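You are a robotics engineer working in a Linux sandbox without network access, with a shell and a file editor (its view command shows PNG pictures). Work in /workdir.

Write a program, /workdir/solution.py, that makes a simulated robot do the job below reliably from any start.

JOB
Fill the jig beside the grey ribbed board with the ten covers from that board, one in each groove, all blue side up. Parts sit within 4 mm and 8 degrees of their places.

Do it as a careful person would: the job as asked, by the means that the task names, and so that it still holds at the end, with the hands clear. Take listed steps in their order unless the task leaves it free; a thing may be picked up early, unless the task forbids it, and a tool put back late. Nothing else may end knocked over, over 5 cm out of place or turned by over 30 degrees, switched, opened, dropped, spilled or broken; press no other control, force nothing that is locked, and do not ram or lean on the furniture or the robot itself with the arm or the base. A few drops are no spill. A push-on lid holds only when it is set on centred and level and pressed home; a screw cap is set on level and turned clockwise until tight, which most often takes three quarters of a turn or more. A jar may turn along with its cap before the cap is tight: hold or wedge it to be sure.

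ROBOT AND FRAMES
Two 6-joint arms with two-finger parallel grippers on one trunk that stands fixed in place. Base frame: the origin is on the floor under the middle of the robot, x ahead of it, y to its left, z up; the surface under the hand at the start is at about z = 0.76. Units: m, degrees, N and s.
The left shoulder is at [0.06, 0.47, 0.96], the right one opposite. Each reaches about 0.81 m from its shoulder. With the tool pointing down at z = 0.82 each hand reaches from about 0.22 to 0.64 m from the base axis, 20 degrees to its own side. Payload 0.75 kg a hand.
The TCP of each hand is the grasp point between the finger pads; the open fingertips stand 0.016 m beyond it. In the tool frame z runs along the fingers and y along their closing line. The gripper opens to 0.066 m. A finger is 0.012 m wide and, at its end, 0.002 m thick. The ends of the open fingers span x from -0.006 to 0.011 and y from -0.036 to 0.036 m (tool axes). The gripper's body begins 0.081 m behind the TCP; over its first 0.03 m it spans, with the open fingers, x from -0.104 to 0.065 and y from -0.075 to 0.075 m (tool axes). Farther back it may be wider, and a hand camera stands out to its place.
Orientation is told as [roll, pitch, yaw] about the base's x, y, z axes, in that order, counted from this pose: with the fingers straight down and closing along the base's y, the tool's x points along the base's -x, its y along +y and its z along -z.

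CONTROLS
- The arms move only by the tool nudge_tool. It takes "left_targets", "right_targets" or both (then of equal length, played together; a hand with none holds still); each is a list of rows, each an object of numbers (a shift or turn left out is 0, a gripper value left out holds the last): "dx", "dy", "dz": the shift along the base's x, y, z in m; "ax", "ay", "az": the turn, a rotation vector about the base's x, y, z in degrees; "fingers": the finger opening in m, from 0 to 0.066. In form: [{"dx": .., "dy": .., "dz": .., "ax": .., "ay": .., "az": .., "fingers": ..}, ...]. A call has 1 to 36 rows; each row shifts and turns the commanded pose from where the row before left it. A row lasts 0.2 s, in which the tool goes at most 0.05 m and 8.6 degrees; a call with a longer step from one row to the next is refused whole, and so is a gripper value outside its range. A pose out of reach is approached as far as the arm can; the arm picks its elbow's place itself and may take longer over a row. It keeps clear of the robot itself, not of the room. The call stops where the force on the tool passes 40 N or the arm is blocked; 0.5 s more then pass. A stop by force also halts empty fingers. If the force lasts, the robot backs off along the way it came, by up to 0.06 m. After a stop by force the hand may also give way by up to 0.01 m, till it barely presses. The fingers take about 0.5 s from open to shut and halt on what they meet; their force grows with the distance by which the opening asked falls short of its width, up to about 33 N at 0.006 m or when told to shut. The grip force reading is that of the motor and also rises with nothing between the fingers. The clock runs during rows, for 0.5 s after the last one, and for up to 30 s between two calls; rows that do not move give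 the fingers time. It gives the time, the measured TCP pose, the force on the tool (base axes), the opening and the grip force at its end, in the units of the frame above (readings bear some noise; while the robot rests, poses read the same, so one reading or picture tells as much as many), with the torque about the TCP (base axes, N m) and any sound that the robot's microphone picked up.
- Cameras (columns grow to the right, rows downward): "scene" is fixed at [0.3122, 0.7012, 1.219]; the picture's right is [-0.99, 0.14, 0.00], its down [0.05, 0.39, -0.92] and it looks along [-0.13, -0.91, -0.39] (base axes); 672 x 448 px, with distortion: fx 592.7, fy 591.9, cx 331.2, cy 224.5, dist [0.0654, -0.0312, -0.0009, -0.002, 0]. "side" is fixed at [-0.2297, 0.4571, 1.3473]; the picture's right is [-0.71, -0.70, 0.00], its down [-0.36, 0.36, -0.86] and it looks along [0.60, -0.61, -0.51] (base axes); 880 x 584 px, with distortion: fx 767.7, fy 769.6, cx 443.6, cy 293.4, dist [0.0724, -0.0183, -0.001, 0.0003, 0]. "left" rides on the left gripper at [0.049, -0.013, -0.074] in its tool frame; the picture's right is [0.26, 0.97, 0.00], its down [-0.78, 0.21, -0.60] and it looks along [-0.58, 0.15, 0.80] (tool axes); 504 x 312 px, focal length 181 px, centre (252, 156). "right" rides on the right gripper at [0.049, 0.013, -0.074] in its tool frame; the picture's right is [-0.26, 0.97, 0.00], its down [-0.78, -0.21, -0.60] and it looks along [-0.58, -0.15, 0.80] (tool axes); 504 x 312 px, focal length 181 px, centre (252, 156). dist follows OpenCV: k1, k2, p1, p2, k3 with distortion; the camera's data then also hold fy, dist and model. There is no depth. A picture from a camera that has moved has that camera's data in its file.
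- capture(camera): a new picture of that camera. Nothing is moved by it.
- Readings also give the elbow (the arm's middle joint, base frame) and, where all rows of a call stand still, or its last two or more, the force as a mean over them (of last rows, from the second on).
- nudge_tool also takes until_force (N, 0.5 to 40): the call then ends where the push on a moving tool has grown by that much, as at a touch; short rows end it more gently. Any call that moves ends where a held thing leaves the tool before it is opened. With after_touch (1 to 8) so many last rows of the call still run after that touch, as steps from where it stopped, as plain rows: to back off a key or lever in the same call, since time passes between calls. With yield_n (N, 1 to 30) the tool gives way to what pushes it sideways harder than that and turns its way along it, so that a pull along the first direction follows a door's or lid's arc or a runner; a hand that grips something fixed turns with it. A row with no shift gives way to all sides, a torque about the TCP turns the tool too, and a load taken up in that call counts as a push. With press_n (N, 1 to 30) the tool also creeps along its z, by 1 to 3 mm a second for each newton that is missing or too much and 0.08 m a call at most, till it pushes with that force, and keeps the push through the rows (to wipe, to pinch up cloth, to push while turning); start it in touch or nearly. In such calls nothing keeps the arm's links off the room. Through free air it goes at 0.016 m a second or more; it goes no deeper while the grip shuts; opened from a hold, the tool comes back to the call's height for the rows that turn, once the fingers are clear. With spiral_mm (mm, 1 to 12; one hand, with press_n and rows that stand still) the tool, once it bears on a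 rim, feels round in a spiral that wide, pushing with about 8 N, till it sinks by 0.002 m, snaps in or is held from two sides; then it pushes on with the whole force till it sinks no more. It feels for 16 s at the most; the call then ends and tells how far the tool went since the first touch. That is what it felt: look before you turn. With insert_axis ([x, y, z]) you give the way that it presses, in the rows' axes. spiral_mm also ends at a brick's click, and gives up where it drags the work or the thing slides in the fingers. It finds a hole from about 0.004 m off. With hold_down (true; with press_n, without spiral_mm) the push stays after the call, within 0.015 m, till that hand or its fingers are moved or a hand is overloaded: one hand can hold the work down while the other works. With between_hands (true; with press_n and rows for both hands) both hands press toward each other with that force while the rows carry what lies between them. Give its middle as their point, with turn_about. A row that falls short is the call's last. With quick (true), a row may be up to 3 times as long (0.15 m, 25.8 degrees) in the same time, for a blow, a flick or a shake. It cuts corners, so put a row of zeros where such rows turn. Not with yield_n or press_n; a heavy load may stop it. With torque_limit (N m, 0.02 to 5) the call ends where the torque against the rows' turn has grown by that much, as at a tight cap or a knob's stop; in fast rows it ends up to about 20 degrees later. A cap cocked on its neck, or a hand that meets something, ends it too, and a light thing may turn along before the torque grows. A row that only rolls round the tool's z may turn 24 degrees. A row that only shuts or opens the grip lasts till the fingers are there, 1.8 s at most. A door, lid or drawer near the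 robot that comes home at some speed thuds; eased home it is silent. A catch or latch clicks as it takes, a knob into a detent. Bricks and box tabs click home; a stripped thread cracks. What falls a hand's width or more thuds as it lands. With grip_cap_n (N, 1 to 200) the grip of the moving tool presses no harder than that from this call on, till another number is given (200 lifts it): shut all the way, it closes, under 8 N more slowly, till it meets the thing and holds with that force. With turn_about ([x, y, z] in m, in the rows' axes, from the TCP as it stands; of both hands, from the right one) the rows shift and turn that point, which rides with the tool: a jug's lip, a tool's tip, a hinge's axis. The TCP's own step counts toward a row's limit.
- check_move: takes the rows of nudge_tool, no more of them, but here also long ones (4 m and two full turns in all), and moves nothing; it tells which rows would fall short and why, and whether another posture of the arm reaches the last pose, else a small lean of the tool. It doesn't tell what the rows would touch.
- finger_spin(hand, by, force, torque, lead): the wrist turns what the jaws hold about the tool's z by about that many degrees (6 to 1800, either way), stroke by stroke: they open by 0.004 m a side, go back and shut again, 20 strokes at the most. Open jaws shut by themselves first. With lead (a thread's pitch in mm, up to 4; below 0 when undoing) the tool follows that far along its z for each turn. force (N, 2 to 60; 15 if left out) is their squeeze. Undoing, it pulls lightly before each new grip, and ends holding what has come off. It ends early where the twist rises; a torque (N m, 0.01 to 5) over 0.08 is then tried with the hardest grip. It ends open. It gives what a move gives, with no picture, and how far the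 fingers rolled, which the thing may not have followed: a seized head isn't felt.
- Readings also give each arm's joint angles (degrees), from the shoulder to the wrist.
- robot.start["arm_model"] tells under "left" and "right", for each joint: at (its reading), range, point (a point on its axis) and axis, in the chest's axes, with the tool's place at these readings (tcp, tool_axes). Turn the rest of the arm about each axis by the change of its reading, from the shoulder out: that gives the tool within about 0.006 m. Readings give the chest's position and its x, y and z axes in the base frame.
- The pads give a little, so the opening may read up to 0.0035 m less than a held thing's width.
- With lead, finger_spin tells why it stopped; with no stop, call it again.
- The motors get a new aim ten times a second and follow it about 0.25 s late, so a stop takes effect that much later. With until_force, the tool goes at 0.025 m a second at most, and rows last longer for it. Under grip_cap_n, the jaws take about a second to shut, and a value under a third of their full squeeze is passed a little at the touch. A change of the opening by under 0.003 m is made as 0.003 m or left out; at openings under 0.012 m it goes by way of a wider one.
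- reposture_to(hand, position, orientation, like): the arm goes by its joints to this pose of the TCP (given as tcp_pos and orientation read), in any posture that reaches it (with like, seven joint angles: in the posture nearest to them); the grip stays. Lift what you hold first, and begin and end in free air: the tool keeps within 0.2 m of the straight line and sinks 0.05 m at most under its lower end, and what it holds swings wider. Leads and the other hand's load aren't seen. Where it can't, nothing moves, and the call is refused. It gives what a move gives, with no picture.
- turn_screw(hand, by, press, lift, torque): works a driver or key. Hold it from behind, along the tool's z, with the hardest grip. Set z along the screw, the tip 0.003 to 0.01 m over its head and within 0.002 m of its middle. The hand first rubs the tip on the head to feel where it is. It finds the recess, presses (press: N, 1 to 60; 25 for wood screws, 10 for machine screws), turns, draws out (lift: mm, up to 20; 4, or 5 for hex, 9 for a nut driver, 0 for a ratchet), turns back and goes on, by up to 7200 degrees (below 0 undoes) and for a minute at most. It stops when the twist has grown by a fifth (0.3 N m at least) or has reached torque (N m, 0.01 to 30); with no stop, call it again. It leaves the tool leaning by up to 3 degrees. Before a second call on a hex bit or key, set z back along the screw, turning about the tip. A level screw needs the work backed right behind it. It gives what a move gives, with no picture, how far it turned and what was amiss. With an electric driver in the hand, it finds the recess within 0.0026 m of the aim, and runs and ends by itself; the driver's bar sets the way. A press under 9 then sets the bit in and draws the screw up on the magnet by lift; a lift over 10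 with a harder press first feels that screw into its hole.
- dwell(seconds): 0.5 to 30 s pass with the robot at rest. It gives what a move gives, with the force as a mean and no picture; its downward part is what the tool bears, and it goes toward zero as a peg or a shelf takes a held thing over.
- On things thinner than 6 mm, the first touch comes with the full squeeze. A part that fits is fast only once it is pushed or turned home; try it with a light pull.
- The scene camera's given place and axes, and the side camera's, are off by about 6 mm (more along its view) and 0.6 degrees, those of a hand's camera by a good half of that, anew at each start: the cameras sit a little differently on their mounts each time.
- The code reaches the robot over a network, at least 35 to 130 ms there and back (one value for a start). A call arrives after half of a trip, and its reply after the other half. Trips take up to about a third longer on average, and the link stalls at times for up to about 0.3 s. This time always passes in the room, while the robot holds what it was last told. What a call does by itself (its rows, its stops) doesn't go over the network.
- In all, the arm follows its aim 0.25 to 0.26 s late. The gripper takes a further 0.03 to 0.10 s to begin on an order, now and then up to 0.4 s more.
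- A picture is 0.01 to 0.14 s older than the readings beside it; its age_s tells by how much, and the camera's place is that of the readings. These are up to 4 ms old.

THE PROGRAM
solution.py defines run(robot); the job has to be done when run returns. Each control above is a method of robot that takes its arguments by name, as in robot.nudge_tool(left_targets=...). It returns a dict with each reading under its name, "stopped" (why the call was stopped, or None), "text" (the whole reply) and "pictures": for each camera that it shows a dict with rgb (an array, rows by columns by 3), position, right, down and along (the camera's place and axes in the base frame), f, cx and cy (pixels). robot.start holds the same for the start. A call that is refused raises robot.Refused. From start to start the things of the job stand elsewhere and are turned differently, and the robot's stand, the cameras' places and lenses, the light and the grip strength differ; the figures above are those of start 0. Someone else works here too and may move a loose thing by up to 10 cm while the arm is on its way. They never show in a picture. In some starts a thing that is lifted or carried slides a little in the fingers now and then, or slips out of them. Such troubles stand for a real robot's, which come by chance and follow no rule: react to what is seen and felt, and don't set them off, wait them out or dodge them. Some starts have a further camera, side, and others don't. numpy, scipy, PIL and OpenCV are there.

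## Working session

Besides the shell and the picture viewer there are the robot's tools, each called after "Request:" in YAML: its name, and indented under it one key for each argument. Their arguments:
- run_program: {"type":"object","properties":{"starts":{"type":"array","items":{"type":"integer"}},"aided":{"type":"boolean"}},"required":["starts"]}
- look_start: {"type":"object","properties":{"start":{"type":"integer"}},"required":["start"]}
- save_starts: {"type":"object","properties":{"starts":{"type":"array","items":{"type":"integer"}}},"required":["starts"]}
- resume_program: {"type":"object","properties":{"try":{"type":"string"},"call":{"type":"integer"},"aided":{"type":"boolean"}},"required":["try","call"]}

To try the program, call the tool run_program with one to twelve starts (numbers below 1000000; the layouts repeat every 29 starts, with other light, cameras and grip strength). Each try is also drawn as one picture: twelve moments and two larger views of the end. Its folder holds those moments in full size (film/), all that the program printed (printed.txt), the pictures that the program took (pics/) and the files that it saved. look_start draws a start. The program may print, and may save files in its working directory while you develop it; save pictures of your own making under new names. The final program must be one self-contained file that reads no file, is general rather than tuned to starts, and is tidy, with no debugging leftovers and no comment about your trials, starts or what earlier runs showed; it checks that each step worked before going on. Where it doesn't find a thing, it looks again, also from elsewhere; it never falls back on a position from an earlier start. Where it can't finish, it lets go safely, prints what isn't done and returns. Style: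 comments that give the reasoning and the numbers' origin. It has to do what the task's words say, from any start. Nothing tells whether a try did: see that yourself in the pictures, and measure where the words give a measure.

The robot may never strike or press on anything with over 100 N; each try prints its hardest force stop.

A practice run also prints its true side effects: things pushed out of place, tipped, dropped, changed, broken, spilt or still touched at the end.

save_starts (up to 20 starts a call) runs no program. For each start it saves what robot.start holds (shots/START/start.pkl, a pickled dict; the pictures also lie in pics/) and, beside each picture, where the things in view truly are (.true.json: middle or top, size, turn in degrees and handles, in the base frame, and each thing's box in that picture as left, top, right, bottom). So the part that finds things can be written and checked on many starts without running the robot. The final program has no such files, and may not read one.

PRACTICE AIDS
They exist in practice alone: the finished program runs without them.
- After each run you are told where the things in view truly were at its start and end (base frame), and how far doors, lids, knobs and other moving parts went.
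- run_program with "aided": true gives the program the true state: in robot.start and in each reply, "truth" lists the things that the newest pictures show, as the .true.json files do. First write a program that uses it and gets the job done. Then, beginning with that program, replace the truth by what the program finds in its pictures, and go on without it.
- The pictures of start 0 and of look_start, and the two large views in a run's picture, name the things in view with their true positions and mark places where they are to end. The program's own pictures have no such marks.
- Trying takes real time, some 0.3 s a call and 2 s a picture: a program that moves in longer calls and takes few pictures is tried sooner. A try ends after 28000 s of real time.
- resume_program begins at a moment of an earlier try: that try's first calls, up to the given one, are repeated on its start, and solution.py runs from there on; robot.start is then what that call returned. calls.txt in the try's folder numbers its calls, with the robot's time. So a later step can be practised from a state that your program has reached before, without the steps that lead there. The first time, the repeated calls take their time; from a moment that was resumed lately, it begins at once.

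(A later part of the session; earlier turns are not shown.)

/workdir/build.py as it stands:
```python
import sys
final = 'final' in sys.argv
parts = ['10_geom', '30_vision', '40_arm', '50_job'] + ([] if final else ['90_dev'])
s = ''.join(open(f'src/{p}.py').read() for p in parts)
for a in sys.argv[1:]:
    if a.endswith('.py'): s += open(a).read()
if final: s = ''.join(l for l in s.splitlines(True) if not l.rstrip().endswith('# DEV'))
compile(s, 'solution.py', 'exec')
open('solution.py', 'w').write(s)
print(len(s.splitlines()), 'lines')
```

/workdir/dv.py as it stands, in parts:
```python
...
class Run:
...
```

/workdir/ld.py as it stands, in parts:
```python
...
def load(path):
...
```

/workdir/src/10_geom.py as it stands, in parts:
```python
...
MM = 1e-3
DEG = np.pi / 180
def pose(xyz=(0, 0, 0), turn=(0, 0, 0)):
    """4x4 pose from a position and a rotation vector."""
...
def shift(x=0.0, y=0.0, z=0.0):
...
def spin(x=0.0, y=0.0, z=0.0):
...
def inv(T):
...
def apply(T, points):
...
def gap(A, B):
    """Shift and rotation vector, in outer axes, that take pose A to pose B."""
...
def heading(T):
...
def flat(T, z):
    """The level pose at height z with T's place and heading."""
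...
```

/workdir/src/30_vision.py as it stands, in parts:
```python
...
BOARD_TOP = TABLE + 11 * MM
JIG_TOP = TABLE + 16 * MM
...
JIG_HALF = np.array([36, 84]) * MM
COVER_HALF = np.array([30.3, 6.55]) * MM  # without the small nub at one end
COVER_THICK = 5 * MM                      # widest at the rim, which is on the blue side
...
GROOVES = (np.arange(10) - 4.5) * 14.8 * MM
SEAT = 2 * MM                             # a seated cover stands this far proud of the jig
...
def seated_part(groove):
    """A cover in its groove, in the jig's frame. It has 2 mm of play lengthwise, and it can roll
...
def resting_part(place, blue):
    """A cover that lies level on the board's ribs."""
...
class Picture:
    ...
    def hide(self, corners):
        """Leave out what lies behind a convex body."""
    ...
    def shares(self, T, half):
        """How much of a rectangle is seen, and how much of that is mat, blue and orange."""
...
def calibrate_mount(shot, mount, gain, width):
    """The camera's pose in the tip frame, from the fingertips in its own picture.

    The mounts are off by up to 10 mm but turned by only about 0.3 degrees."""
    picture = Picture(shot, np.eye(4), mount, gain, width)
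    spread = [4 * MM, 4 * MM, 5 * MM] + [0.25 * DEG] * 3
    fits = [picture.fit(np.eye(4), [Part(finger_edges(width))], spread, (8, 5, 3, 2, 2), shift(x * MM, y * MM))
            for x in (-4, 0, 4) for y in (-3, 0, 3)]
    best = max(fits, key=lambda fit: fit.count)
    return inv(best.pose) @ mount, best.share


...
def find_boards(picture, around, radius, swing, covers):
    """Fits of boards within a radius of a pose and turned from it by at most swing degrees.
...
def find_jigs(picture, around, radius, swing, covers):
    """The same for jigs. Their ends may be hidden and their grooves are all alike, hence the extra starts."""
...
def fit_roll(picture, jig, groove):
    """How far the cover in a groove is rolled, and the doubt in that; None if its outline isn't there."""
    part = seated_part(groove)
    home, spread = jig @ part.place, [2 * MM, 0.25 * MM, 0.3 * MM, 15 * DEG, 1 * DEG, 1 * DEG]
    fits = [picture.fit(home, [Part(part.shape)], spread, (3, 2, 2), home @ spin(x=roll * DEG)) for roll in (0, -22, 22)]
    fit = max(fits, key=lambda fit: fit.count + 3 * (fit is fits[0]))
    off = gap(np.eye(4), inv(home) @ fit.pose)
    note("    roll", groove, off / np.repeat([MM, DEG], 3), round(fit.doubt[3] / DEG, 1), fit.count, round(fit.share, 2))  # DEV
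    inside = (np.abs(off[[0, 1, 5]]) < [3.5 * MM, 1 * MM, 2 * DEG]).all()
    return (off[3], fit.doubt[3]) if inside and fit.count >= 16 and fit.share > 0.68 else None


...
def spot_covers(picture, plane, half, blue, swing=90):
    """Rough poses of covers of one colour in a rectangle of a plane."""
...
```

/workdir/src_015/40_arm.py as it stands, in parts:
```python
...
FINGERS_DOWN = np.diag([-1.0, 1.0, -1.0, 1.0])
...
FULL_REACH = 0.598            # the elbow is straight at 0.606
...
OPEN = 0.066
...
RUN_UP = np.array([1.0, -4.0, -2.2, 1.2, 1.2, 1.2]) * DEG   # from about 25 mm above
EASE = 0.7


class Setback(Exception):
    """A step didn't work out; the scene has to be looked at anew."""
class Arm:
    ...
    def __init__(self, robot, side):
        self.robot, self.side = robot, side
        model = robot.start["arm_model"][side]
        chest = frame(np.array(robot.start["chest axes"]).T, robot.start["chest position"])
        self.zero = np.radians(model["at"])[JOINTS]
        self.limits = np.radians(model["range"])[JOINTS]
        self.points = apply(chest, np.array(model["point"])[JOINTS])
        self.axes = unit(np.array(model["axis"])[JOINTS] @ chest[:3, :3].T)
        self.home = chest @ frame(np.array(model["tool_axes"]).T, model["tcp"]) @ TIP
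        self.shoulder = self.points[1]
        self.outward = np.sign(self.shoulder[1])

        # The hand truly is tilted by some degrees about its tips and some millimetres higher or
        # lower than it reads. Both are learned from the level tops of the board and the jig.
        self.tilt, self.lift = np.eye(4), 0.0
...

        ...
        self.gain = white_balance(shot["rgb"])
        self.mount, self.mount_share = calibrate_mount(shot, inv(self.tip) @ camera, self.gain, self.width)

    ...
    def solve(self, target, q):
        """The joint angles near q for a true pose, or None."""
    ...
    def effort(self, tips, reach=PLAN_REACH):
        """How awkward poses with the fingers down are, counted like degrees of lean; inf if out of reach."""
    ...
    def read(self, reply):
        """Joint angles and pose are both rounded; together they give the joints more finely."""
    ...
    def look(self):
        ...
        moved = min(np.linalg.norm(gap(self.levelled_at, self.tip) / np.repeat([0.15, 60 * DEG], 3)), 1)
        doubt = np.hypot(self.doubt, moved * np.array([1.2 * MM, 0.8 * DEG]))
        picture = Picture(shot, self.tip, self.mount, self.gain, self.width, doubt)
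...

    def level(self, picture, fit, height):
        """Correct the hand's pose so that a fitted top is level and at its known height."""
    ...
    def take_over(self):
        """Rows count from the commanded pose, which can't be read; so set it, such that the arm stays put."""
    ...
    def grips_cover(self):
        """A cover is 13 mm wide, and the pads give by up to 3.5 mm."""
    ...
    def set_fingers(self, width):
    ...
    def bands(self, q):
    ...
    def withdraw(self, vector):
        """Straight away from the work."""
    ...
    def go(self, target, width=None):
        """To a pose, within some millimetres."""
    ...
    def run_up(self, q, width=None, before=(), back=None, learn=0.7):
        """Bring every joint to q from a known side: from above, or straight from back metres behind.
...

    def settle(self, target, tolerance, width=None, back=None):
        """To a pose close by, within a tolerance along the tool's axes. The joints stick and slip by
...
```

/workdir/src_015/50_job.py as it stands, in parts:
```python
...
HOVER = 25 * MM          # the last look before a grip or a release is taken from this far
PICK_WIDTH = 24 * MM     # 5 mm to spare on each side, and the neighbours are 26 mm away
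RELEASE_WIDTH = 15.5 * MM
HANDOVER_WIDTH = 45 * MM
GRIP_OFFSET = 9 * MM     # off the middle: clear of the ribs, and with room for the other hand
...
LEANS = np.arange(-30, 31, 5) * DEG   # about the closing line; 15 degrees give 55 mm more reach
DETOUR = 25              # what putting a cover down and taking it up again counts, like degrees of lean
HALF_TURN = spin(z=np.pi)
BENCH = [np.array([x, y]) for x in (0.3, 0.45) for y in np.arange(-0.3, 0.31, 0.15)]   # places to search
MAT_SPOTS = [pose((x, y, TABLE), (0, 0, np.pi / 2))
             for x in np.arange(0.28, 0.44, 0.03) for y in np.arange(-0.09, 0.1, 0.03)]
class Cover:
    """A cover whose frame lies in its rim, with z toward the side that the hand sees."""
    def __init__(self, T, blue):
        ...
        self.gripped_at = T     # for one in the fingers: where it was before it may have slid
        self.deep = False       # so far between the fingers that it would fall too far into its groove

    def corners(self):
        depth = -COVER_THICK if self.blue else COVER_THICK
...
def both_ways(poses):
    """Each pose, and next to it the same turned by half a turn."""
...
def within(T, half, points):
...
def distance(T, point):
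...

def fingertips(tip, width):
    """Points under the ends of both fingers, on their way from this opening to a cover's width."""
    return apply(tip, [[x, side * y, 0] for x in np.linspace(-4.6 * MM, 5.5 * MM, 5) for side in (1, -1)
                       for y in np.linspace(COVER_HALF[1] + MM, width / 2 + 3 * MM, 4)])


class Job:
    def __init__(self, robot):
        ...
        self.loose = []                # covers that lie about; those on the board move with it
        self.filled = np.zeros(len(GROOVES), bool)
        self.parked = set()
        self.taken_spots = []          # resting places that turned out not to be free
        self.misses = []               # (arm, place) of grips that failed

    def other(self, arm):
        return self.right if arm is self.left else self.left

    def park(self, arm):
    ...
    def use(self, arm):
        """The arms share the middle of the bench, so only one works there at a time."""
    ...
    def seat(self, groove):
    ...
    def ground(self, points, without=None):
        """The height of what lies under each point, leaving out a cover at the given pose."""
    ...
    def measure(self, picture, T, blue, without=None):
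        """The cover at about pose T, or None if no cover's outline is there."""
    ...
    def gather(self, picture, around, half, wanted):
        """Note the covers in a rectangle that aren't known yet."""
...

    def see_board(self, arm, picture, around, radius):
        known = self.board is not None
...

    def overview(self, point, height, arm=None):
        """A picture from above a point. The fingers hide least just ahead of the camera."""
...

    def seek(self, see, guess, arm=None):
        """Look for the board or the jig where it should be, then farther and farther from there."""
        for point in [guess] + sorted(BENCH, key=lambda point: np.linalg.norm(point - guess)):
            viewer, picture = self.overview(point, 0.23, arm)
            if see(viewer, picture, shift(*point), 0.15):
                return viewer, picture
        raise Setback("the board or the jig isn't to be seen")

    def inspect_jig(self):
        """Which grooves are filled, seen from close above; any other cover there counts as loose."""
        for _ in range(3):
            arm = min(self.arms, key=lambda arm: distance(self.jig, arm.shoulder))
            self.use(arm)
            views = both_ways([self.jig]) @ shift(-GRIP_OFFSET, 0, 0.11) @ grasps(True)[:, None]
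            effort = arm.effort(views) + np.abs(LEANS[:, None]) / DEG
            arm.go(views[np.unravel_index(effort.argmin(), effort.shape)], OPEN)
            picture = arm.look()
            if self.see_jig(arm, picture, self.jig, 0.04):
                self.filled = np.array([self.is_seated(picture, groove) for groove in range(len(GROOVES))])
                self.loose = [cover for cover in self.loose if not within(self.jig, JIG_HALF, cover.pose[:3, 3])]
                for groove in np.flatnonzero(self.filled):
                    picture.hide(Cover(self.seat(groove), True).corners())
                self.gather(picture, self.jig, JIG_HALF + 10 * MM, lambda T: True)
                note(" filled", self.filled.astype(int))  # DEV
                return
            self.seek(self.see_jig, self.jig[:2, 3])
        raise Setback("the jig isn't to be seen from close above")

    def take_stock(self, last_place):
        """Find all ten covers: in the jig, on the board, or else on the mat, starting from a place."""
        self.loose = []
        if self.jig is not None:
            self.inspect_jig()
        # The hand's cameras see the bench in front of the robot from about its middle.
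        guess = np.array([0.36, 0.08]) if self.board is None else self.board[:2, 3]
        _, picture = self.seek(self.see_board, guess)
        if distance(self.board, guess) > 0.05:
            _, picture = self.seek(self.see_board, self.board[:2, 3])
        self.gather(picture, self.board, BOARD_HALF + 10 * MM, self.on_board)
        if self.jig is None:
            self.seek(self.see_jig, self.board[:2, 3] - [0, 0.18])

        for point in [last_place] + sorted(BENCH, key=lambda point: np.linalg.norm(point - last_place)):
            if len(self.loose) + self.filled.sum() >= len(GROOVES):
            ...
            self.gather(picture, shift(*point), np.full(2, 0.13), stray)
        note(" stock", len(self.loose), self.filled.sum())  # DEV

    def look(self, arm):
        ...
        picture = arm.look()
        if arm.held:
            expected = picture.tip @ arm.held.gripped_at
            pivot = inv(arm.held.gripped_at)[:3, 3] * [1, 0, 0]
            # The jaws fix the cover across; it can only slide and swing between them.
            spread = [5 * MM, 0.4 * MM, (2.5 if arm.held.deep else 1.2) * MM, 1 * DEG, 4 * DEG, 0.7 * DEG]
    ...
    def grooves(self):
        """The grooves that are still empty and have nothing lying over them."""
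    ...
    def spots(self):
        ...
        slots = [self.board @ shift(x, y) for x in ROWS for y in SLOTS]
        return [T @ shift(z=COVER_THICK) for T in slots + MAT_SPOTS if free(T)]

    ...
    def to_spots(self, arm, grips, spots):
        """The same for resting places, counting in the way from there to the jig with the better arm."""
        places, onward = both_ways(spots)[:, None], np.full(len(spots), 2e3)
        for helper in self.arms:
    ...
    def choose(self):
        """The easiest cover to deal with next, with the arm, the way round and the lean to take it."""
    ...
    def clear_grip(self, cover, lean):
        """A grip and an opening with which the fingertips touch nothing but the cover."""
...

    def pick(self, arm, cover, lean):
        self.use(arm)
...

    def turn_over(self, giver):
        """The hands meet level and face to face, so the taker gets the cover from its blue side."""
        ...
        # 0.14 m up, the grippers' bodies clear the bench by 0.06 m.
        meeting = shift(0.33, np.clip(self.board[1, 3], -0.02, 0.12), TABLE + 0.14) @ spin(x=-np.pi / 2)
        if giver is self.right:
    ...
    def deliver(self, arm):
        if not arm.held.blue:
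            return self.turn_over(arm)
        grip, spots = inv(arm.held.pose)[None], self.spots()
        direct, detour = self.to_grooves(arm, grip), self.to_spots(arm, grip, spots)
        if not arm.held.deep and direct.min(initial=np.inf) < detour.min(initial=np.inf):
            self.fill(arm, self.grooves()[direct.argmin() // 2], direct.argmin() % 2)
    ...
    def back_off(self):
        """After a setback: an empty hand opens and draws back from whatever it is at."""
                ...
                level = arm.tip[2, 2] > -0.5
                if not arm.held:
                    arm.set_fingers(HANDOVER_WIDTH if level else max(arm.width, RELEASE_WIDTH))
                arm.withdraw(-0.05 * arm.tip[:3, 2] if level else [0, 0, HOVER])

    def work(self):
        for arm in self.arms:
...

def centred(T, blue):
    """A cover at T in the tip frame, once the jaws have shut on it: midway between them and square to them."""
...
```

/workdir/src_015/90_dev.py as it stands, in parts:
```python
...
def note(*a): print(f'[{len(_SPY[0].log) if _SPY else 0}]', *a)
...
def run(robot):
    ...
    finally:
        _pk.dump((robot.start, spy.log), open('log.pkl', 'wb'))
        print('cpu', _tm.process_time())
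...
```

```bash
cd /workdir && python3 - <<'E'
s=open('src/40_arm.py').read()
s=s.replace("moved * np.array([1.2 * MM, 0.8 * DEG])","moved * np.array([2.5 * MM, 2 * DEG])")
s=s.replace("EASE = 0.7\n","EASE = 0.7                    # of half a band; more would set the joint moving back\n")
a=s.index('    def settle(self')
s=s[:a]+'''    def reach(self, target):
        """The joint angles for a pose close by."""
        goal = self.solve(target, self.q)
        if goal is None:
            raise Setback(f"a pose is out of the {self.side} arm's reach")
        return goal

    def settle(self, target, tolerance, width=None, back=None):
        """To a pose close by; tells whether it got within a tolerance along the tool's axes. The joints
        stick and slip by about 0.7 mm each time, so the run-up is repeated till the readings are right."""
        goal, middle, short = self.reach(target), self.bands(self.q).copy(), []
        for attempt in range(12):
            self.run_up(goal, width, back=back, learn=0.4)
            miss = apply(inv(target), self.tip[:3, 3])
            note("   settle", attempt, miss / MM)  # DEV
            if (np.abs(miss) < np.array(tolerance) * (1 + attempt / 10)).all():
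                return True
            short.append(-miss[2])
            if attempt >= 2 and min(short[-3:]) > 1.2 * MM and short[-1] > 0.75 * short[-3]:
                break   # something is in the way
        self.bands(self.q)[:] = middle
        return False

    def press(self, target, width):
        """Come down on something by aiming beyond it; 4 mm too far give 5 to 25 N."""
        self.run_up(self.reach(target), width, learn=0)
'''
s=s.replace('''        self.mount, self.mount_share = calibrate_mount(''','''        self.mount = calibrate_mount(''')
open('src/40_arm.py','w').write(s)
s=open('src/30_vision.py').read()
s=s.replace('''    best = max(fits, key=lambda fit: fit.count)
    return inv(best.pose) @ mount, best.share''','''    return inv(max(fits, key=lambda fit: fit.count).pose) @ mount''')
open('src/30_vision.py','w').write(s)

s=open('src/50_job.py').read()
def sub(start,end,new):
    global s
    a=s.index(start);b=s.index(end,a);s=s[:a]+new+s[b:]
s=s.replace("RELEASE_WIDTH = 15.5 * MM\n","RELEASE_WIDTH = 14 * MM   # frees a cover, and the fingertips then barely reach over its neighbours\nPRESS_WIDTH = 8 * MM      # both fingertips are on one cover's face\n")
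s=s.replace('''        self.deep = False       # so far between the fingers that it would fall too far into its groove
''','''        self.deep = False       # so far between the fingers that it would fall too far into its groove
        self.set_aside = False  # to be put down, so that the hand is free to look round
''')
s=s.replace('''        self.filled = np.zeros(len(GROOVES), bool)
        self.parked''','''        self.filled = np.zeros(len(GROOVES), bool)    # with a cover, blue side up
        self.askew = np.zeros(len(GROOVES), bool)     # which is rolled
        self.presses = np.zeros(len(GROOVES), int)
        self.parked''')
sub('    def see_board(','    def overview(','''    def see_board(self, arm, picture, point, radius):
        if self.board is None:
            riders, fits = [], find_boards(picture, shift(*point), radius, 90, [])
        else:
            riders = [cover for cover in self.loose if self.on_board(cover.pose)]
            parts = [resting_part(inv(self.board) @ cover.pose, cover.blue) for cover in riders
                     if abs(cover.pose[2, 3] - BOARD_TOP - cover.blue * COVER_THICK) < MM and cover.pose[2, 2] > np.cos(2 * DEG)]
            fits = find_boards(picture, shift(*point) @ spin(z=heading(self.board)), radius, 45, parts)
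        if not fits:
            return False
        board = flat(arm.level(picture, max(fits, key=lambda fit: fit.count), BOARD_TOP), BOARD_TOP)
        for cover in riders:
            cover.pose = board @ inv(self.board) @ cover.pose
        self.board = board
        note("  board", board[:3, 3] / MM, round(heading(board) / DEG, 1))  # DEV
        return True

    def see_jig(self, arm, picture, point, radius):
        """Other jigs stand on the bench too: ours is the empty one nearest the board, and is then followed."""
        if self.jig is None:
            last = self.board
            fits = [fit for fit in find_jigs(picture, shift(*point), radius, 90, [])
                    if picture.shares(fit.pose, JIG_HALF - 8 * MM)[2] < 0.05]
        else:
            last, parts = self.jig, [seated_part(groove) for groove in np.flatnonzero(self.filled & ~self.askew)]
            fits = [fit for fit in find_jigs(picture, shift(*point) @ spin(z=heading(last)), radius, 60, parts)
                    if distance(fit.pose, last[:2, 3]) < 0.16]
        if not fits:
            return False
        fit = max(fits, key=lambda fit: fit.count - 0.5 * distance(fit.pose, last[:2, 3]) / MM)
        self.jig = flat(arm.level(picture, fit, JIG_TOP), JIG_TOP)
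        note("  jig", self.jig[:3, 3] / MM, round(heading(self.jig) / DEG, 1))  # DEV
        return True

    def track_board(self, arm, picture):
        """From close by: where the board was, or where someone has moved it."""
        return any(self.see_board(arm, picture, self.board[:2, 3], radius) for radius in (0.04, 0.13))

    def track_jig(self, arm, picture):
        return any(self.see_jig(arm, picture, self.jig[:2, 3], radius) for radius in (0.04, 0.13))

''')
sub('    def seek(','    def take_stock(','''    def seek(self, see, guess, arm=None):
        """Look for the board or the jig where it should be, then farther and farther from there.
        An arm that is given holds a cover, and keeps it low."""
        for point in [guess] + sorted(BENCH, key=lambda point: np.linalg.norm(point - guess)):
            viewer, picture = self.overview(point, 0.12 if arm else 0.23, arm)
            if see(viewer, picture, point, 0.15):
                return picture
        raise Setback("the board or the jig isn't to be seen")

    def point_at(self, place, offset, back):
        """The arm and the tip's pose, in the frame of a place, that point at it with least effort."""
        options = [(arm, lean, turn @ shift(offset) @ FINGERS_DOWN @ spin(y=lean) @ shift(z=-back))
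                   for arm in self.arms for turn in (np.eye(4), HALF_TURN) for lean in LEANS]
        arm, _, tip = min(options, key=lambda option: option[0].effort(place @ option[2]) + abs(option[1]) / DEG)
        self.use(arm)
        return arm, tip

    def view_jig(self, along, back):
        """A picture of the jig from over a point along it, with its middle in the part that the fingers leave free."""
        for _ in range(3):
            arm, tip = self.point_at(self.jig @ shift(y=along), 15 * MM, back)
            arm.go(self.jig @ shift(y=along) @ tip, OPEN)
            picture, was = arm.look(), self.jig
            if not self.track_jig(arm, picture):
                self.seek(self.see_jig, self.jig[:2, 3])
            elif distance(self.jig, was[:2, 3]) < 0.03:
                return picture
        raise Setback("the jig isn't to be seen from close above")

    def inspect_jig(self):
        """Which grooves are filled, and which covers are rolled; any other cover there counts as loose."""
        def rolls(picture, grooves):
            """A row for each groove: the roll weighted by its sureness, and that weight."""
            found = np.zeros((len(GROOVES), 2))
            for groove in grooves:
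                roll, doubt = fit_roll(picture, self.jig, groove) or (0, np.inf)
                found[groove] = roll / doubt ** 2, 1 / doubt ** 2
            return found

        self.filled[:] = self.askew[:] = False
        self.loose = [cover for cover in self.loose if not within(self.jig, JIG_HALF, cover.pose[:3, 3])]
        picture = self.view_jig(0, 0.1)
        blue = np.array([picture.shares(self.seat(groove), COVER_HALF - [6 * MM, 2 * MM])[2] for groove in range(len(GROOVES))])
        seen = rolls(picture, np.flatnonzero(blue > 0.5))
        self.filled = seen[:, 1] > 0
        for groove in np.flatnonzero(self.filled):
            picture.hide(Cover(self.seat(groove), True).corners())
        self.gather(picture, self.jig, JIG_HALF + 10 * MM, lambda T: True)
        # Blue that is neither seated nor loose is a cover rolled too far for the fit.
        tipped = [groove for groove in self.grooves() if blue[groove] > 0.3]
        # A roll shows best at a slant, so each half of the jig is seen from over the other.
        for end in (-1, 1):
            far = np.flatnonzero(self.filled & (end * GROOVES < 0))
            if len(far):
                seen += rolls(self.view_jig(end * 40 * MM, 0.04), far)
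        self.askew = np.abs(seen[:, 0]) > MOST_ROLL * seen[:, 1]
        self.filled[tipped] = self.askew[tipped] = True
        note(" filled", self.filled.astype(int), "askew", np.flatnonzero(self.askew), "rolls", seen[:, 0] / np.maximum(seen[:, 1], 1e-9) / DEG)  # DEV

''')
s=s.replace("_, picture = self.seek(self.see_board","picture = self.seek(self.see_board")
s=s.replace("DETOUR = 25 ","MOST_ROLL = 7.5 * DEG    # rolls are seen to about 3 degrees; up to 10 a cover rights itself, from 14 it stays\nDETOUR = 25 ")
sub('    def pick(','    def turn_over(','''    def find_again(self, arm, cover):
        """Measure a cover from just above it, with the hand levelled by what the cover lies on."""
        picture = arm.look()
        if self.on_board(cover.pose):
            if not self.track_board(arm, picture):
                raise Setback("the board isn't where it was")
        elif within(self.jig, JIG_HALF + 30 * MM, cover.pose[:3, 3]):
            self.track_jig(arm, picture)
        near = spot_covers(picture, cover.pose, np.full(2, 20 * MM), cover.blue, 30)
        seen = self.measure(picture, min(near, key=lambda T: distance(T, cover.pose[:2, 3]), default=cover.pose),
                            cover.blue, cover)
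        if seen is None:
            raise Setback("a cover isn't where it was")
        cover.pose = seen.pose
        return picture

    def feel_height(self, arm, cover, tip, width):
        """Where pictures don't give the hand's height, touch the ground with the fingers on both sides of the cover."""
        def room(tip):
            points = fingertips(tip, width, width / 2)
            return (points[:, 2] - self.ground(points, cover)).min()

        for beyond in (3 * MM, 6 * MM, 9 * MM):
            arm.press(shift(z=-room(tip) - beyond) @ tip, width)
            note("  felt", beyond / MM, room(arm.tip) / MM)  # DEV
            if room(arm.tip) > 1.8 * MM - beyond:
                arm.lift -= room(arm.tip)
                arm.doubt, arm.levelled_at = np.array([0.4 * MM, arm.doubt[1]]), arm.tip
                break
        arm.withdraw([0, 0, HOVER])

    def pick(self, arm, cover, lean):
        self.use(arm)
        self.misses.append((arm, cover.pose[:2, 3]))
        felt, deeper = False, 0.0
        for _ in range(8):
            tip, width = self.clear_grip(cover, lean)
            arm.go(shift(z=HOVER) @ tip, width)
            picture = self.find_again(arm, cover)
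            tip, width = self.clear_grip(cover, lean)
            away = gap(shift(z=HOVER) @ tip, arm.tip)
            note("  away", away / np.repeat([MM, DEG], 3))  # DEV
            if np.linalg.norm(away[:3]) > 10 * MM or np.linalg.norm(away[3:]) > 8 * DEG:
                continue
            if picture.doubt[0] > 1.1 * MM and not felt:
                self.feel_height(arm, cover, tip, width)
                felt = True
                continue
            arm.settle(shift(z=-deeper) @ tip, [2 * MM, 1.5 * MM, 0.6 * MM], width)
            arm.set_fingers(0.0)
            note("  shut", arm.width, apply(inv(tip), arm.tip[:3, 3]) / MM)  # DEV
            # The hand may rise while the fingers shut, which leaves them too high on the cover.
            if arm.grips_cover() and (deeper or arm.tip[2, 3] < tip[2, 3] + 1.2 * MM):
                break
            arm.set_fingers(width)
            arm.withdraw([0, 0, HOVER])
            if deeper:
                raise Setback("the fingers don't close on a cover")
            deeper = 1.2 * MM
        else:
            raise Setback("the hand doesn't get above the cover")
        self.loose.remove(cover)
        arm.held = centred(inv(arm.tip) @ cover.pose, cover.blue)
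        arm.withdraw([0, 0, HOVER])
        self.misses.pop()
        self.look(arm)

    def release_pose(self, arm, place):
        """The tip's pose that holds the cover right over a place, with it and the fingertips 1 mm clear."""
        tip = place @ inv(arm.held.pose)
        points = fingertips(tip, RELEASE_WIDTH)
        return shift(z=max((self.ground(points) - points[:, 2]).max(), 0) + MM) @ tip

    def let_go(self, arm):
        arm.held = None
        arm.set_fingers(RELEASE_WIDTH)
        arm.withdraw([0, 0, HOVER])

    def fill(self, arm, groove, way):
        """Only 2 mm are left between seated covers, too little for a finger. So the cover is let go
        with its belly in the groove's mouth and the fingertips just above its neighbours."""
        def target():
            return self.release_pose(arm, self.seat(groove) @ (HALF_TURN if way else np.eye(4)))

        note("fill", arm.side, groove, way)  # DEV
        arm.go(shift(z=HOVER) @ target())
        for attempt in range(9):
            if not self.track_jig(arm, self.look(arm)):
                raise Setback("the jig isn't where it was")
            tip = target()
            if arm.effort(tip, FULL_REACH) == np.inf:
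                return
            miss = gap(np.eye(4), inv(self.seat(groove)) @ arm.tip @ inv(tip) @ self.seat(groove))
            note("  miss", miss / np.repeat([MM, DEG], 3), "fall", round(((tip @ arm.held.pose)[2, 3] - JIG_TOP - SEAT) / MM, 1))  # DEV
            if (np.abs(miss) < np.r_[2 * MM, 1.1 * MM, 0.9 * MM, 4 * DEG, 4 * DEG, 1.5 * DEG] * (1 + attempt / 10)).all():
                break
            if np.linalg.norm(miss[:2]) > 12 * MM or np.linalg.norm(miss[3:]) > 8 * DEG:
                arm.go(shift(z=HOVER) @ tip)
            elif not arm.settle(tip, [1.6 * MM, 0.8 * MM, 0.6 * MM]) and arm.tip[2, 3] > tip[2, 3] + 1.2 * MM:
                raise Setback("something is in the way over a groove")
        else:
            raise Setback("the cover doesn't come to its groove")
        self.let_go(arm)
        self.filled[groove] = True
        picture = arm.look()
        if not self.track_jig(arm, picture):
            raise Setback("the jig doesn't look as it should")
        for near in np.flatnonzero(self.filled & (np.abs(GROOVES - GROOVES[groove]) < 20 * MM)):
            roll, doubt = fit_roll(picture, self.jig, near) or (np.inf, 0)
            if abs(roll) > MOST_ROLL + doubt and self.presses[near] < MOST_PRESSES:
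                raise Setback("a cover doesn't lie level in its groove")

    def straighten(self, groove):
        """Friction keeps a rolled cover so. Both fingertips, side by side on its face, press it level."""
        note("straighten", groove)  # DEV
        self.presses[groove] += 1
        arm, tip = self.point_at(self.seat(groove), 0, 0)
        tip = shift(z=-fingertips(tip, PRESS_WIDTH)[:, 2].min()) @ tip
        for height in (HOVER, 8 * MM):
            arm.go(self.seat(groove) @ shift(z=height) @ tip, PRESS_WIDTH)
            if not self.track_jig(arm, arm.look()):
                raise Setback("the jig isn't where it was")
        arm.settle(self.seat(groove) @ shift(z=5 * MM) @ tip, [3 * MM, 0.6 * MM, MM])
        arm.press(self.seat(groove) @ shift(z=-2.5 * MM) @ tip, PRESS_WIDTH)
        note("  pressed", apply(inv(self.seat(groove) @ tip), arm.tip[:3, 3]) / MM)  # DEV
        arm.withdraw([0, 0, HOVER])

    def put_down(self, arm, spot):
        """Leave the cover on a resting place, from where either arm can take it."""
        def place():
            return spot @ shift(z=arm.held.blue * COVER_THICK)

        note("put", arm.side, spot[:3, 3] / MM)  # DEV
        arm.go(shift(z=HOVER) @ place() @ inv(arm.held.pose))
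        picture = self.look(arm)
        if self.on_board(spot):
            on_board = inv(self.board) @ spot
            if not self.track_board(arm, picture):
                self.seek(self.see_board, self.board[:2, 3], arm)
                return
            spot = self.board @ on_board
            if distance(place() @ inv(arm.held.pose), arm.tip[:2, 3]) > 15 * MM:
                return
            _, _, blue, orange = picture.shares(spot, COVER_HALF + [3 * MM, 12 * MM])
            free = blue + orange < 0.1
        else:
            self.track_board(arm, picture) or self.track_jig(arm, picture)
            _, mat, blue, _ = picture.shares(spot, COVER_HALF + [8 * MM, 14 * MM])
            free = mat + blue > 0.9 and mat > 0.3
        if not free:
            self.taken_spots.append(spot[:2, 3])
            return
        cover = Cover(place(), arm.held.blue)
        arm.settle(self.release_pose(arm, cover.pose), [2 * MM, 2 * MM, MM])
        self.let_go(arm)
        self.loose.append(cover)

''')
s=s.replace('''def fingertips(tip, width):
    """Points under the ends of both fingers, on their way from this opening to a cover's width."""
    return apply(tip, [[x, side * y, 0] for x in np.linspace(-4.6 * MM, 5.5 * MM, 5) for side in (1, -1)
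                       for y in np.linspace(COVER_HALF[1] + MM, width / 2 + 3 * MM, 4)])''','''def fingertips(tip, width, inner=COVER_HALF[1] + MM):
    """Points under the ends of both fingers, on their way from this opening in to a cover's sides."""
    return apply(tip, [[x, side * y, 0] for x in np.linspace(-4.6 * MM, 5.5 * MM, 5) for side in (1, -1)
                       for y in np.linspace(inner, width / 2 + 3 * MM, 4)])''')
s=s.replace("return [T @ shift(z=COVER_THICK) for T in slots + MAT_SPOTS if free(T)]","return [T for T in slots + MAT_SPOTS if free(T)]")
s=s.replace("places, onward = both_ways(spots)[:, None], np.full(len(spots), 2e3)","places, onward = both_ways(spots)[:, None] @ shift(z=COVER_THICK), np.full(len(spots), 2e3)")
s=s.replace("meeting = shift(0.33,","meeting = shift(0.35,")
s=s.replace('''        if not arm.held.blue:
            return self.turn_over(arm)''','''        if not (arm.held.blue or arm.held.set_aside):
            return self.turn_over(arm)''')
s=s.replace("if not arm.held.deep and direct.min","if not (arm.held.deep or arm.held.set_aside) and direct.min")
s=s.replace('''                if not arm.held:
                    arm.set_fingers(HANDOVER''','''                if arm.held:
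                    arm.held.set_aside = True
                else:
                    arm.set_fingers(HANDOVER''')
s=s.replace("MOST_ROLL = 7.5","MOST_PRESSES = 4\nMOST_ROLL = 7.5")
sub('    def work(','def centred(','''    def step(self):
        """Do the next thing; tells whether the job is done."""
        holder = next((arm for arm in self.arms if arm.held), None)
        askew = np.flatnonzero(self.askew & (self.presses < MOST_PRESSES))
        if holder:
            self.deliver(holder)
        elif not self.stock_taken:
            self.take_stock()
        elif len(askew):
            self.straighten(askew[0])
            self.inspect_jig()
        elif self.filled.all():
            self.inspect_jig()
            return self.filled.all() and not (self.askew & (self.presses < MOST_PRESSES)).any()
        elif self.loose:
            self.pick(*self.choose())
        else:
            raise Setback("a cover is missing")
        return False

    def work(self):
        for arm in self.arms:
            arm.take_over()
        setbacks, upset = 0, False
        for _ in range(250):
            try:
                if upset:
                    self.back_off()
                    upset = False
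                if self.step():
                    break
            except Setback as setback:
                print(f"Setback: {setback}.")
                self.stock_taken, upset, setbacks = False, True, setbacks + 1
                self.last_place = next((arm.tip[:2, 3] for arm in self.arms if arm not in self.parked), self.last_place)
                if setbacks > 12:
                    break
        for arm in self.arms:
            self.park(arm)
        print(f"{self.filled.sum()} of {len(GROOVES)} grooves are filled.")


''')
s=s.replace('''    def take_stock(self, last_place):
        """Find all ten covers: in the jig, on the board, or else on the mat, starting from a place."""''','''    def take_stock(self):
        """Find all ten covers: in the jig, on the board, or else on the mat."""''')
s=s.replace("for point in [last_place] + sorted(BENCH, key=lambda point: np.linalg.norm(point - last_place)):","for point in [self.last_place] + sorted(BENCH, key=lambda point: np.linalg.norm(point - self.last_place)):")
s=s.replace('''        note(" stock", len''','''        self.stock_taken = True
        note(" stock", len''')
s=s.replace('''        self.misses = []               # (arm, place) of grips that failed
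''','''        self.misses = []               # (arm, place) of grips that failed
        self.stock_taken = False
        self.last_place = np.array([0.33, 0.0])   # where the hand was at the last setback
''')
open('src/50_job.py','w').write(s)
E
sed -n '/def take_stock/,/def look/p' src/50_job.py; python3 build.py
```

```text
    def take_stock(self):
        """Find all ten covers: in the jig, on the board, or else on the mat."""
        self.loose = []
        if self.jig is not None:
            self.inspect_jig()
        # The hand's cameras see the bench in front of the robot from about its middle.
        guess = np.array([0.36, 0.08]) if self.board is None else self.board[:2, 3]
        picture = self.seek(self.see_board, guess)
        if distance(self.board, guess) > 0.05:
            picture = self.seek(self.see_board, self.board[:2, 3])
        self.gather(picture, self.board, BOARD_HALF + 10 * MM, self.on_board)
        if self.jig is None:
            self.seek(self.see_jig, self.board[:2, 3] - [0, 0.18])

        for point in [self.last_place] + sorted(BENCH, key=lambda point: np.linalg.norm(point - self.last_place)):
            if len(self.loose) + self.filled.sum() >= len(GROOVES):
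                break
            _, picture = self.overview(point, 0.2)

            # Covers in trays and other jigs aren't ours: a stray one has mat round it.
            def stray(T):
                return not self.on_board(T) and picture.shares(T, COVER_HALF + 12 * MM)[1] > 0.25

            self.gather(picture, shift(*point), np.full(2, 0.13), stray)
        self.stock_taken = True
        note(" stock", len(self.loose), self.filled.sum())  # DEV

    def look(self, arm):
1432 lines
```

```bash
cd /workdir && wc -l src/*.py src_015/*.py | head -12; grep -c "def " src/50_job.py; grep "def " src/*.py | awk -F'def ' '{print $2}' | cut -d'(' -f1 | sort | uniq -d; python3 lg.py 015_start6 83 83; python3 - <<'E'
import pickle
st,log=pickle.load(open('/workdir/runs/015_start6/log.pkl','rb'));print(list(log[82][2].keys()))
E
```

```text
    57 src/10_geom.py
   117 src/20_arm0.py
   402 src/30_vision.py
   295 src/40_arm.py
   646 src/50_job.py
    32 src/90_dev.py
    52 src_015/10_geom.py
   117 src_015/20_arm0.py
   357 src_015/30_vision.py
   282 src_015/40_arm.py
   547 src_015/50_job.py
    32 src_015/90_dev.py
58
__init__
forward
free
look
play
posture
read
run
solve
83 nudge_tool left 4 f None t 178.9 [0.3499, -0.0886, 0.8131] [-3.5, -16.5, -49.9] w 0.0149 0.0 F [-1.9, 2.7, -3.0] None 
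['stopped', 'text', 't', 'left_tcp_pos', 'left_orientation', 'left_wrist_force', 'left_wrist_torque', 'left_width', 'left_gripper_force', 'left_joint angles', 'left_elbow', 'right_tcp_pos', 'right_orientation', 'right_wrist_force', 'right_wrist_torque', 'right_width', 'right_gripper_force', 'right_joint angles', 'right_elbow', "left joints allow a turn about the tool's z of", 'chest position', 'chest axes', 'truth']
```

```bash
cd /workdir && rm src/20_arm0.py && cat > resume.py <<'E'

def resumed(robot, name):
    """Development only: a Job for a resumed try."""
    now = robot.start
    old = _pk.load(open(f'/workdir/runs/{name}/log.pkl', 'rb'))[0]
    robot.start = old
    job = Job(robot)
    for arm in job.arms:
        arm.read(now); arm.take_over()
    return job
E
cat > x4.py <<'E'
def _run(robot):
    job = resumed(robot, '015_start6')
    job.board = pose((.3667, .0764, BOARD_TOP), (0, 0, -85.5 * DEG))
    job.jig = pose((.316, -.1094, JIG_TOP), (0, 0, -51 * DEG))
    job.inspect_jig()
    for _ in range(3):
        if not job.askew.any(): break
        job.straighten(np.flatnonzero(job.askew)[0])
        job.inspect_jig()
E
python3 build.py resume.py x4.py
```

```text
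1451 lines
```

Request:
resume_program:
  try: "015_start6"
  call: 83
  aided: true

```text
start 6: the program ran to its end; ended at 231 s after 22 calls; force stops 0; side effects: none; picture: runs/018_start6/film.png
truly, at the start (base frame, m): grooved jig number eight middle [0.315, -0.113, 0.768], turned -51.0 degrees; moulded cover middle [0.293, 0.115, 0.773], turned -86.0 degrees; moulded cover middle [0.293, 0.041, 0.773], turned -85.0 degrees; moulded cover middle [0.332, 0.116, 0.773], turned -91.0 degrees; moulded cover middle [0.332, 0.04, 0.773], turned -88.0 degrees; moulded cover middle [0.37, 0.119, 0.773], turned -88.0 degrees; moulded cover middle [0.372, 0.039, 0.773], turned -84.0 degrees; moulded cover middle [0.409, 0.119, 0.773], turned -90.0 degrees; moulded cover middle [0.41, 0.04, 0.773], turned -83.0 degrees; moulded cover middle [0.449, 0.117, 0.773], turned -95.0 degrees; moulded cover middle [0.45, 0.04, 0.773], turned -94.0 degrees; ribbed board middle [0.371, 0.079, 0.765], turned -89.0 degrees; press lever middle [0.609, -0.22, 1.078], turned to -0.0 degrees (shut 0.0, open 80.0); hand roller middle [0.51, 0.063, 0.772], turned -90.0 degrees; roller wheel middle [0.51, 0.0, 0.775], turned to 0.4 degrees (shut 0.0, open 360.0); plastic cover middle [0.498, 0.28, 0.776], turned -90.0 degrees
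truly, at the end (base frame, m): grooved jig number eight middle [0.315, -0.113, 0.768], turned -51.0 degrees; moulded cover middle [0.368, -0.072, 0.776], turned -51.0 degrees; moulded cover middle [0.263, -0.155, 0.776], turned -52.0 degrees; moulded cover middle [0.356, -0.081, 0.776], turned -51.0 degrees; moulded cover middle [0.332, 0.04, 0.773], turned -88.0 degrees; moulded cover middle [0.342, -0.088, 0.776], turned -51.0 degrees; moulded cover middle [0.275, -0.145, 0.776], turned -51.0 degrees; moulded cover middle [0.409, 0.119, 0.773], turned -90.0 degrees; moulded cover middle [0.41, 0.04, 0.773], turned -83.0 degrees; moulded cover middle [0.449, 0.117, 0.773], turned -95.0 degrees; moulded cover middle [0.449, 0.04, 0.773], turned -94.0 degrees; ribbed board middle [0.371, 0.079, 0.765], turned -89.0 degrees; roller wheel middle [0.51, 0.0, 0.775], turned to 0.4 degrees (shut 0.0, open 360.0); hand roller middle [0.51, 0.063, 0.772], turned -90.0 degrees; press ram middle [0.62, -0.18, 0.875], slid to 0.0 (shut 0.0, open 0.028); clear key middle [0.61, 0.078, 0.786], slid to -0.0 (shut 0.0, open 0.002)
truly, parts that move: press lever turns from 0 (shut) to 80 (open) degrees: -0 at the start, -0 to -0 on the way, -0 at the end; roller wheel turns from 0 (shut) to 360 (open) degrees: 0.4 at the start, 0.4 to 0.4 on the way, 0.4 at the end; press ram slides from 0 (shut) to 28 (open) mm: 0 at the start, 0 to 0 on the way, 0 at the end; clear key slides from 0 (shut) to 2 (open) mm: -0 at the start, -0 to -0 on the way, -0 at the end; plus-one key slides from 0 (shut) to 2 (open) mm: -0 at the start, -0 to -0 on the way, -0 at the end
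```

```bash
cd /workdir && grep . runs/018_start6/printed.txt | grep -v band; python3 tr.py 018_start6
```

```text
[5]   picture 1 right
[5]    level 181 0.98 turn [1.7 1.9] rise -0.1 tilt [1.7 1.9] lift -0.1 doubt [0.6 0.7]
[5]   jig [ 315.6 -113.9  776. ] -47.1
[5]     roll 0 [ 0.8 -0.1  0.  -4.8 -0.2 -0.1] 3.3 53 0.91
[5]     roll 1 [-0.3  0.1 -0.   8.5  0.   0.3] 3.1 54 0.93
[5]     roll 7 [-2.3 -0.   0.  -1.1  0.1  0. ] 3.2 51 0.88
[5]     roll 8 [-0.7 -0.1  0.  24.6  0.   0.2] 3.3 49 0.84
[5]     roll 9 [ 0.2  0.1  0.   1.4 -0.1 -0.5] 3.1 36 0.62
[5]     cover True [364.  -69.  780.9] -48 34 0.92
[5]     cover False [ 284.5 -133.8  776. ] -47 3 0.09
[5]     cover False [295.7 -92.  776.1] -137 23 0.43
[5]     cover False [ 335.2 -103.9  776. ] -40 9 0.26
[5]     cover False [ 332.5 -137.8  776.1] -137 24 0.43
[7]   picture 2 right
[7]    level 303 0.91 turn [-0.4 -0.5] rise -0.2 tilt [1.3 1.4] lift -0.3 doubt [0.3 0.3]
[7]   jig [ 313.3 -111.7  776. ] -46.7
[7]     roll 7 [-2.4 -0.3 -0.2  2.1  0.2  0. ] 2.4 44 1.0
[7]     roll 8 [ 0.4  0.1 -0.  27.4 -0.1  0.7] 3.0 30 0.71
[9]   picture 3 right
[9]    level 346 0.9 turn [0.6 0.2] rise 0.5 tilt [1.9 1.6] lift 0.2 doubt [0.3 0.3]
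[9]   jig [ 317.7 -115.2  776. ] -47.0
[9]     roll 0 [ 0.4  0.1 -0.   0.4 -0.3 -0.1] 2.1 58 1.0
[9]     roll 1 [-0.3  0.2 -0.3  0.1  0.1  0.3] 2.4 52 0.98
[9]  filled [1 1 0 0 0 0 0 1 1 0] askew [8] rolls [-1.1  3.3  0.   0.   0.   0.   0.   1.  26.1  0. ]
[9] straighten 8
[11]   picture 4 right
[11]    level 250 0.93 turn [-0.1 -0.2] rise 0.2 tilt [1.7 1.4] lift 0.4 doubt [0.3 0.2]
[11]   jig [ 319.  -115.5  776. ] -47.1
[13]   picture 5 right
[13]    level 220 0.86 turn [-0.1 -0. ] rise 0.3 tilt [1.7 1.4] lift 0.7 doubt [0.3 0.2]
[13]   jig [ 318.9 -115.8  776. ] -47.0
[14]    settle 0 [-0.1  0.2  0.1]
[15]   pressed [ 1.9  2.4 -0.7]
[18]   picture 6 right
[18]    level 166 0.99 turn [-0.   0.5] rise -1.1 tilt [1.7 1.9] lift -0.3 doubt [0.6 0.6]
[18]   jig [ 315.5 -113.7  776. ] -47.1
[18]     roll 0 [ 0.6 -0.1  0.1 -2.5 -0.2 -0.2] 3.3 54 0.93
[18]     roll 1 [-0.3  0.   0.   6.5 -0.   0.2] 3.1 57 0.98
[18]     roll 7 [-2.5 -0.   0.  -3.7  0.1 -0.2] 3.1 56 0.97
[18]     roll 8 [-0.   0.1  0.1 -2.7 -0.2 -0.1] 3.1 57 0.98
[18]     roll 9 [ 0.8  0.1  0.   1.8 -0.  -0.3] 3.1 54 1.0
[18]     cover False [ 284.1 -134.3  776. ] -47 4 0.12
[18]     cover False [287.5 -99.5 776.1] -137 25 0.45
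[18]     cover False [327.6 -93.5 776. ] -49 4 0.12
[18]     cover False [ 334.6 -135.6  776. ] -137 23 0.42
[20]   picture 7 right
[20]    level 371 1.0 turn [-0.4 -0.2] rise 0.1 tilt [1.3 1.7] lift -0.2 doubt [0.3 0.3]
[20]   jig [ 313.  -111.5  776. ] -46.7
[20]     roll 7 [-2.2 -0.3 -0.1  2.1  0.2 -0.1] 2.5 43 0.98
[20]     roll 8 [ 0.8 -0.3 -0.2  0.9  0.  -0.1] 2.2 43 1.0
[20]     roll 9 [ 0.9 -0.  -0.   2.3 -0.   0. ] 2.0 39 1.0
[22]   picture 8 right
[22]    level 431 0.98 turn [ 0.6 -0.1] rise 0.4 tilt [1.9 1.6] lift 0.2 doubt [0.3 0.3]
[22]   jig [ 317.6 -115.2  776. ] -47.0
[22]     roll 0 [ 0.4  0.  -0.   0.9 -0.4 -0. ] 2.2 55 0.98
[22]     roll 1 [-0.3  0.3 -0.3  0.1  0.2  0.3] 2.4 51 0.98
[22]  filled [1 1 0 0 0 0 0 1 1 1] askew [] rolls [-0.2  2.6  0.   0.   0.   0.   0.  -0.1 -0.3  2.1]
cpu 3.484391213Traceback (most recent call last):
  File "/workdir/tr.py", line 3, in <module>
    R=Run(sys.argv[1]);last={};jig=None
  File "/workdir/dv.py", line 14, in __init__
    s.gain={k:white_balance(s.st['pictures'][k]['rgb']) for k in ('left','right')}
                            ~~~~~~~~~~~~~~~~^^^
KeyError: 'left'
```

```bash
cd /workdir && sed -i 's/fit.count >= 16 and fit.share > 0.68 else None/fit.count >= 16 and fit.share > 0.6 else None/' src/30_vision.py && sed -i 's/_pk.dump((robot.start, spy.log)/_pk.dump((spy.start, spy.log)/' src/90_dev.py && cat > sm.py <<'E'
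"""sm.py RUN.. : short account of runs; the last true state of the jig (aided)"""
from dv import *
import glob,re
names=sorted(n.split('/')[1] for a in sys.argv[1:] for n in glob.glob(f'runs/{a}*'))
for name in names:
    txt=[l for l in open(f'runs/{name}/printed.txt').read().splitlines() if l.strip()]
    R=Run(name);jig=None;cov=None
    for n,kw,r in R.log:
        tr=r.get('truth') or []
        for t in tr:
            if 'number eight' in t['name']: jig=pose(t['centre'],(0,0,t['yaw']*DEG));cov=[t for t in tr if 'moulded' in t['name']]
    ok=None
    if cov:
        P=[(*(apply(inv(jig),t['centre'])/MM),t['tilt']) for t in cov];P=np.array([p for p in P if abs(p[0])<40 and abs(p[1])<90]).reshape(-1,4)
        ok=(len(P),'max x',np.abs(P[:,0]).max(initial=0).round(1),'z',P[:,2].max(initial=0).round(1),'tilt',P[:,3].max(initial=0))
    print('==',name,len(R.log),'calls',len(R.caps),'pics',*(ok or []))
    at=''
    for l in txt:
        m=re.match(r'\[(\d+)\]',l)
        if m: at=m[1]
        if not m or 'straighten' in l or 'inject' in l: print('  ',at,l[:150])
E
python3 build.py
```

```text
1432 lines
```

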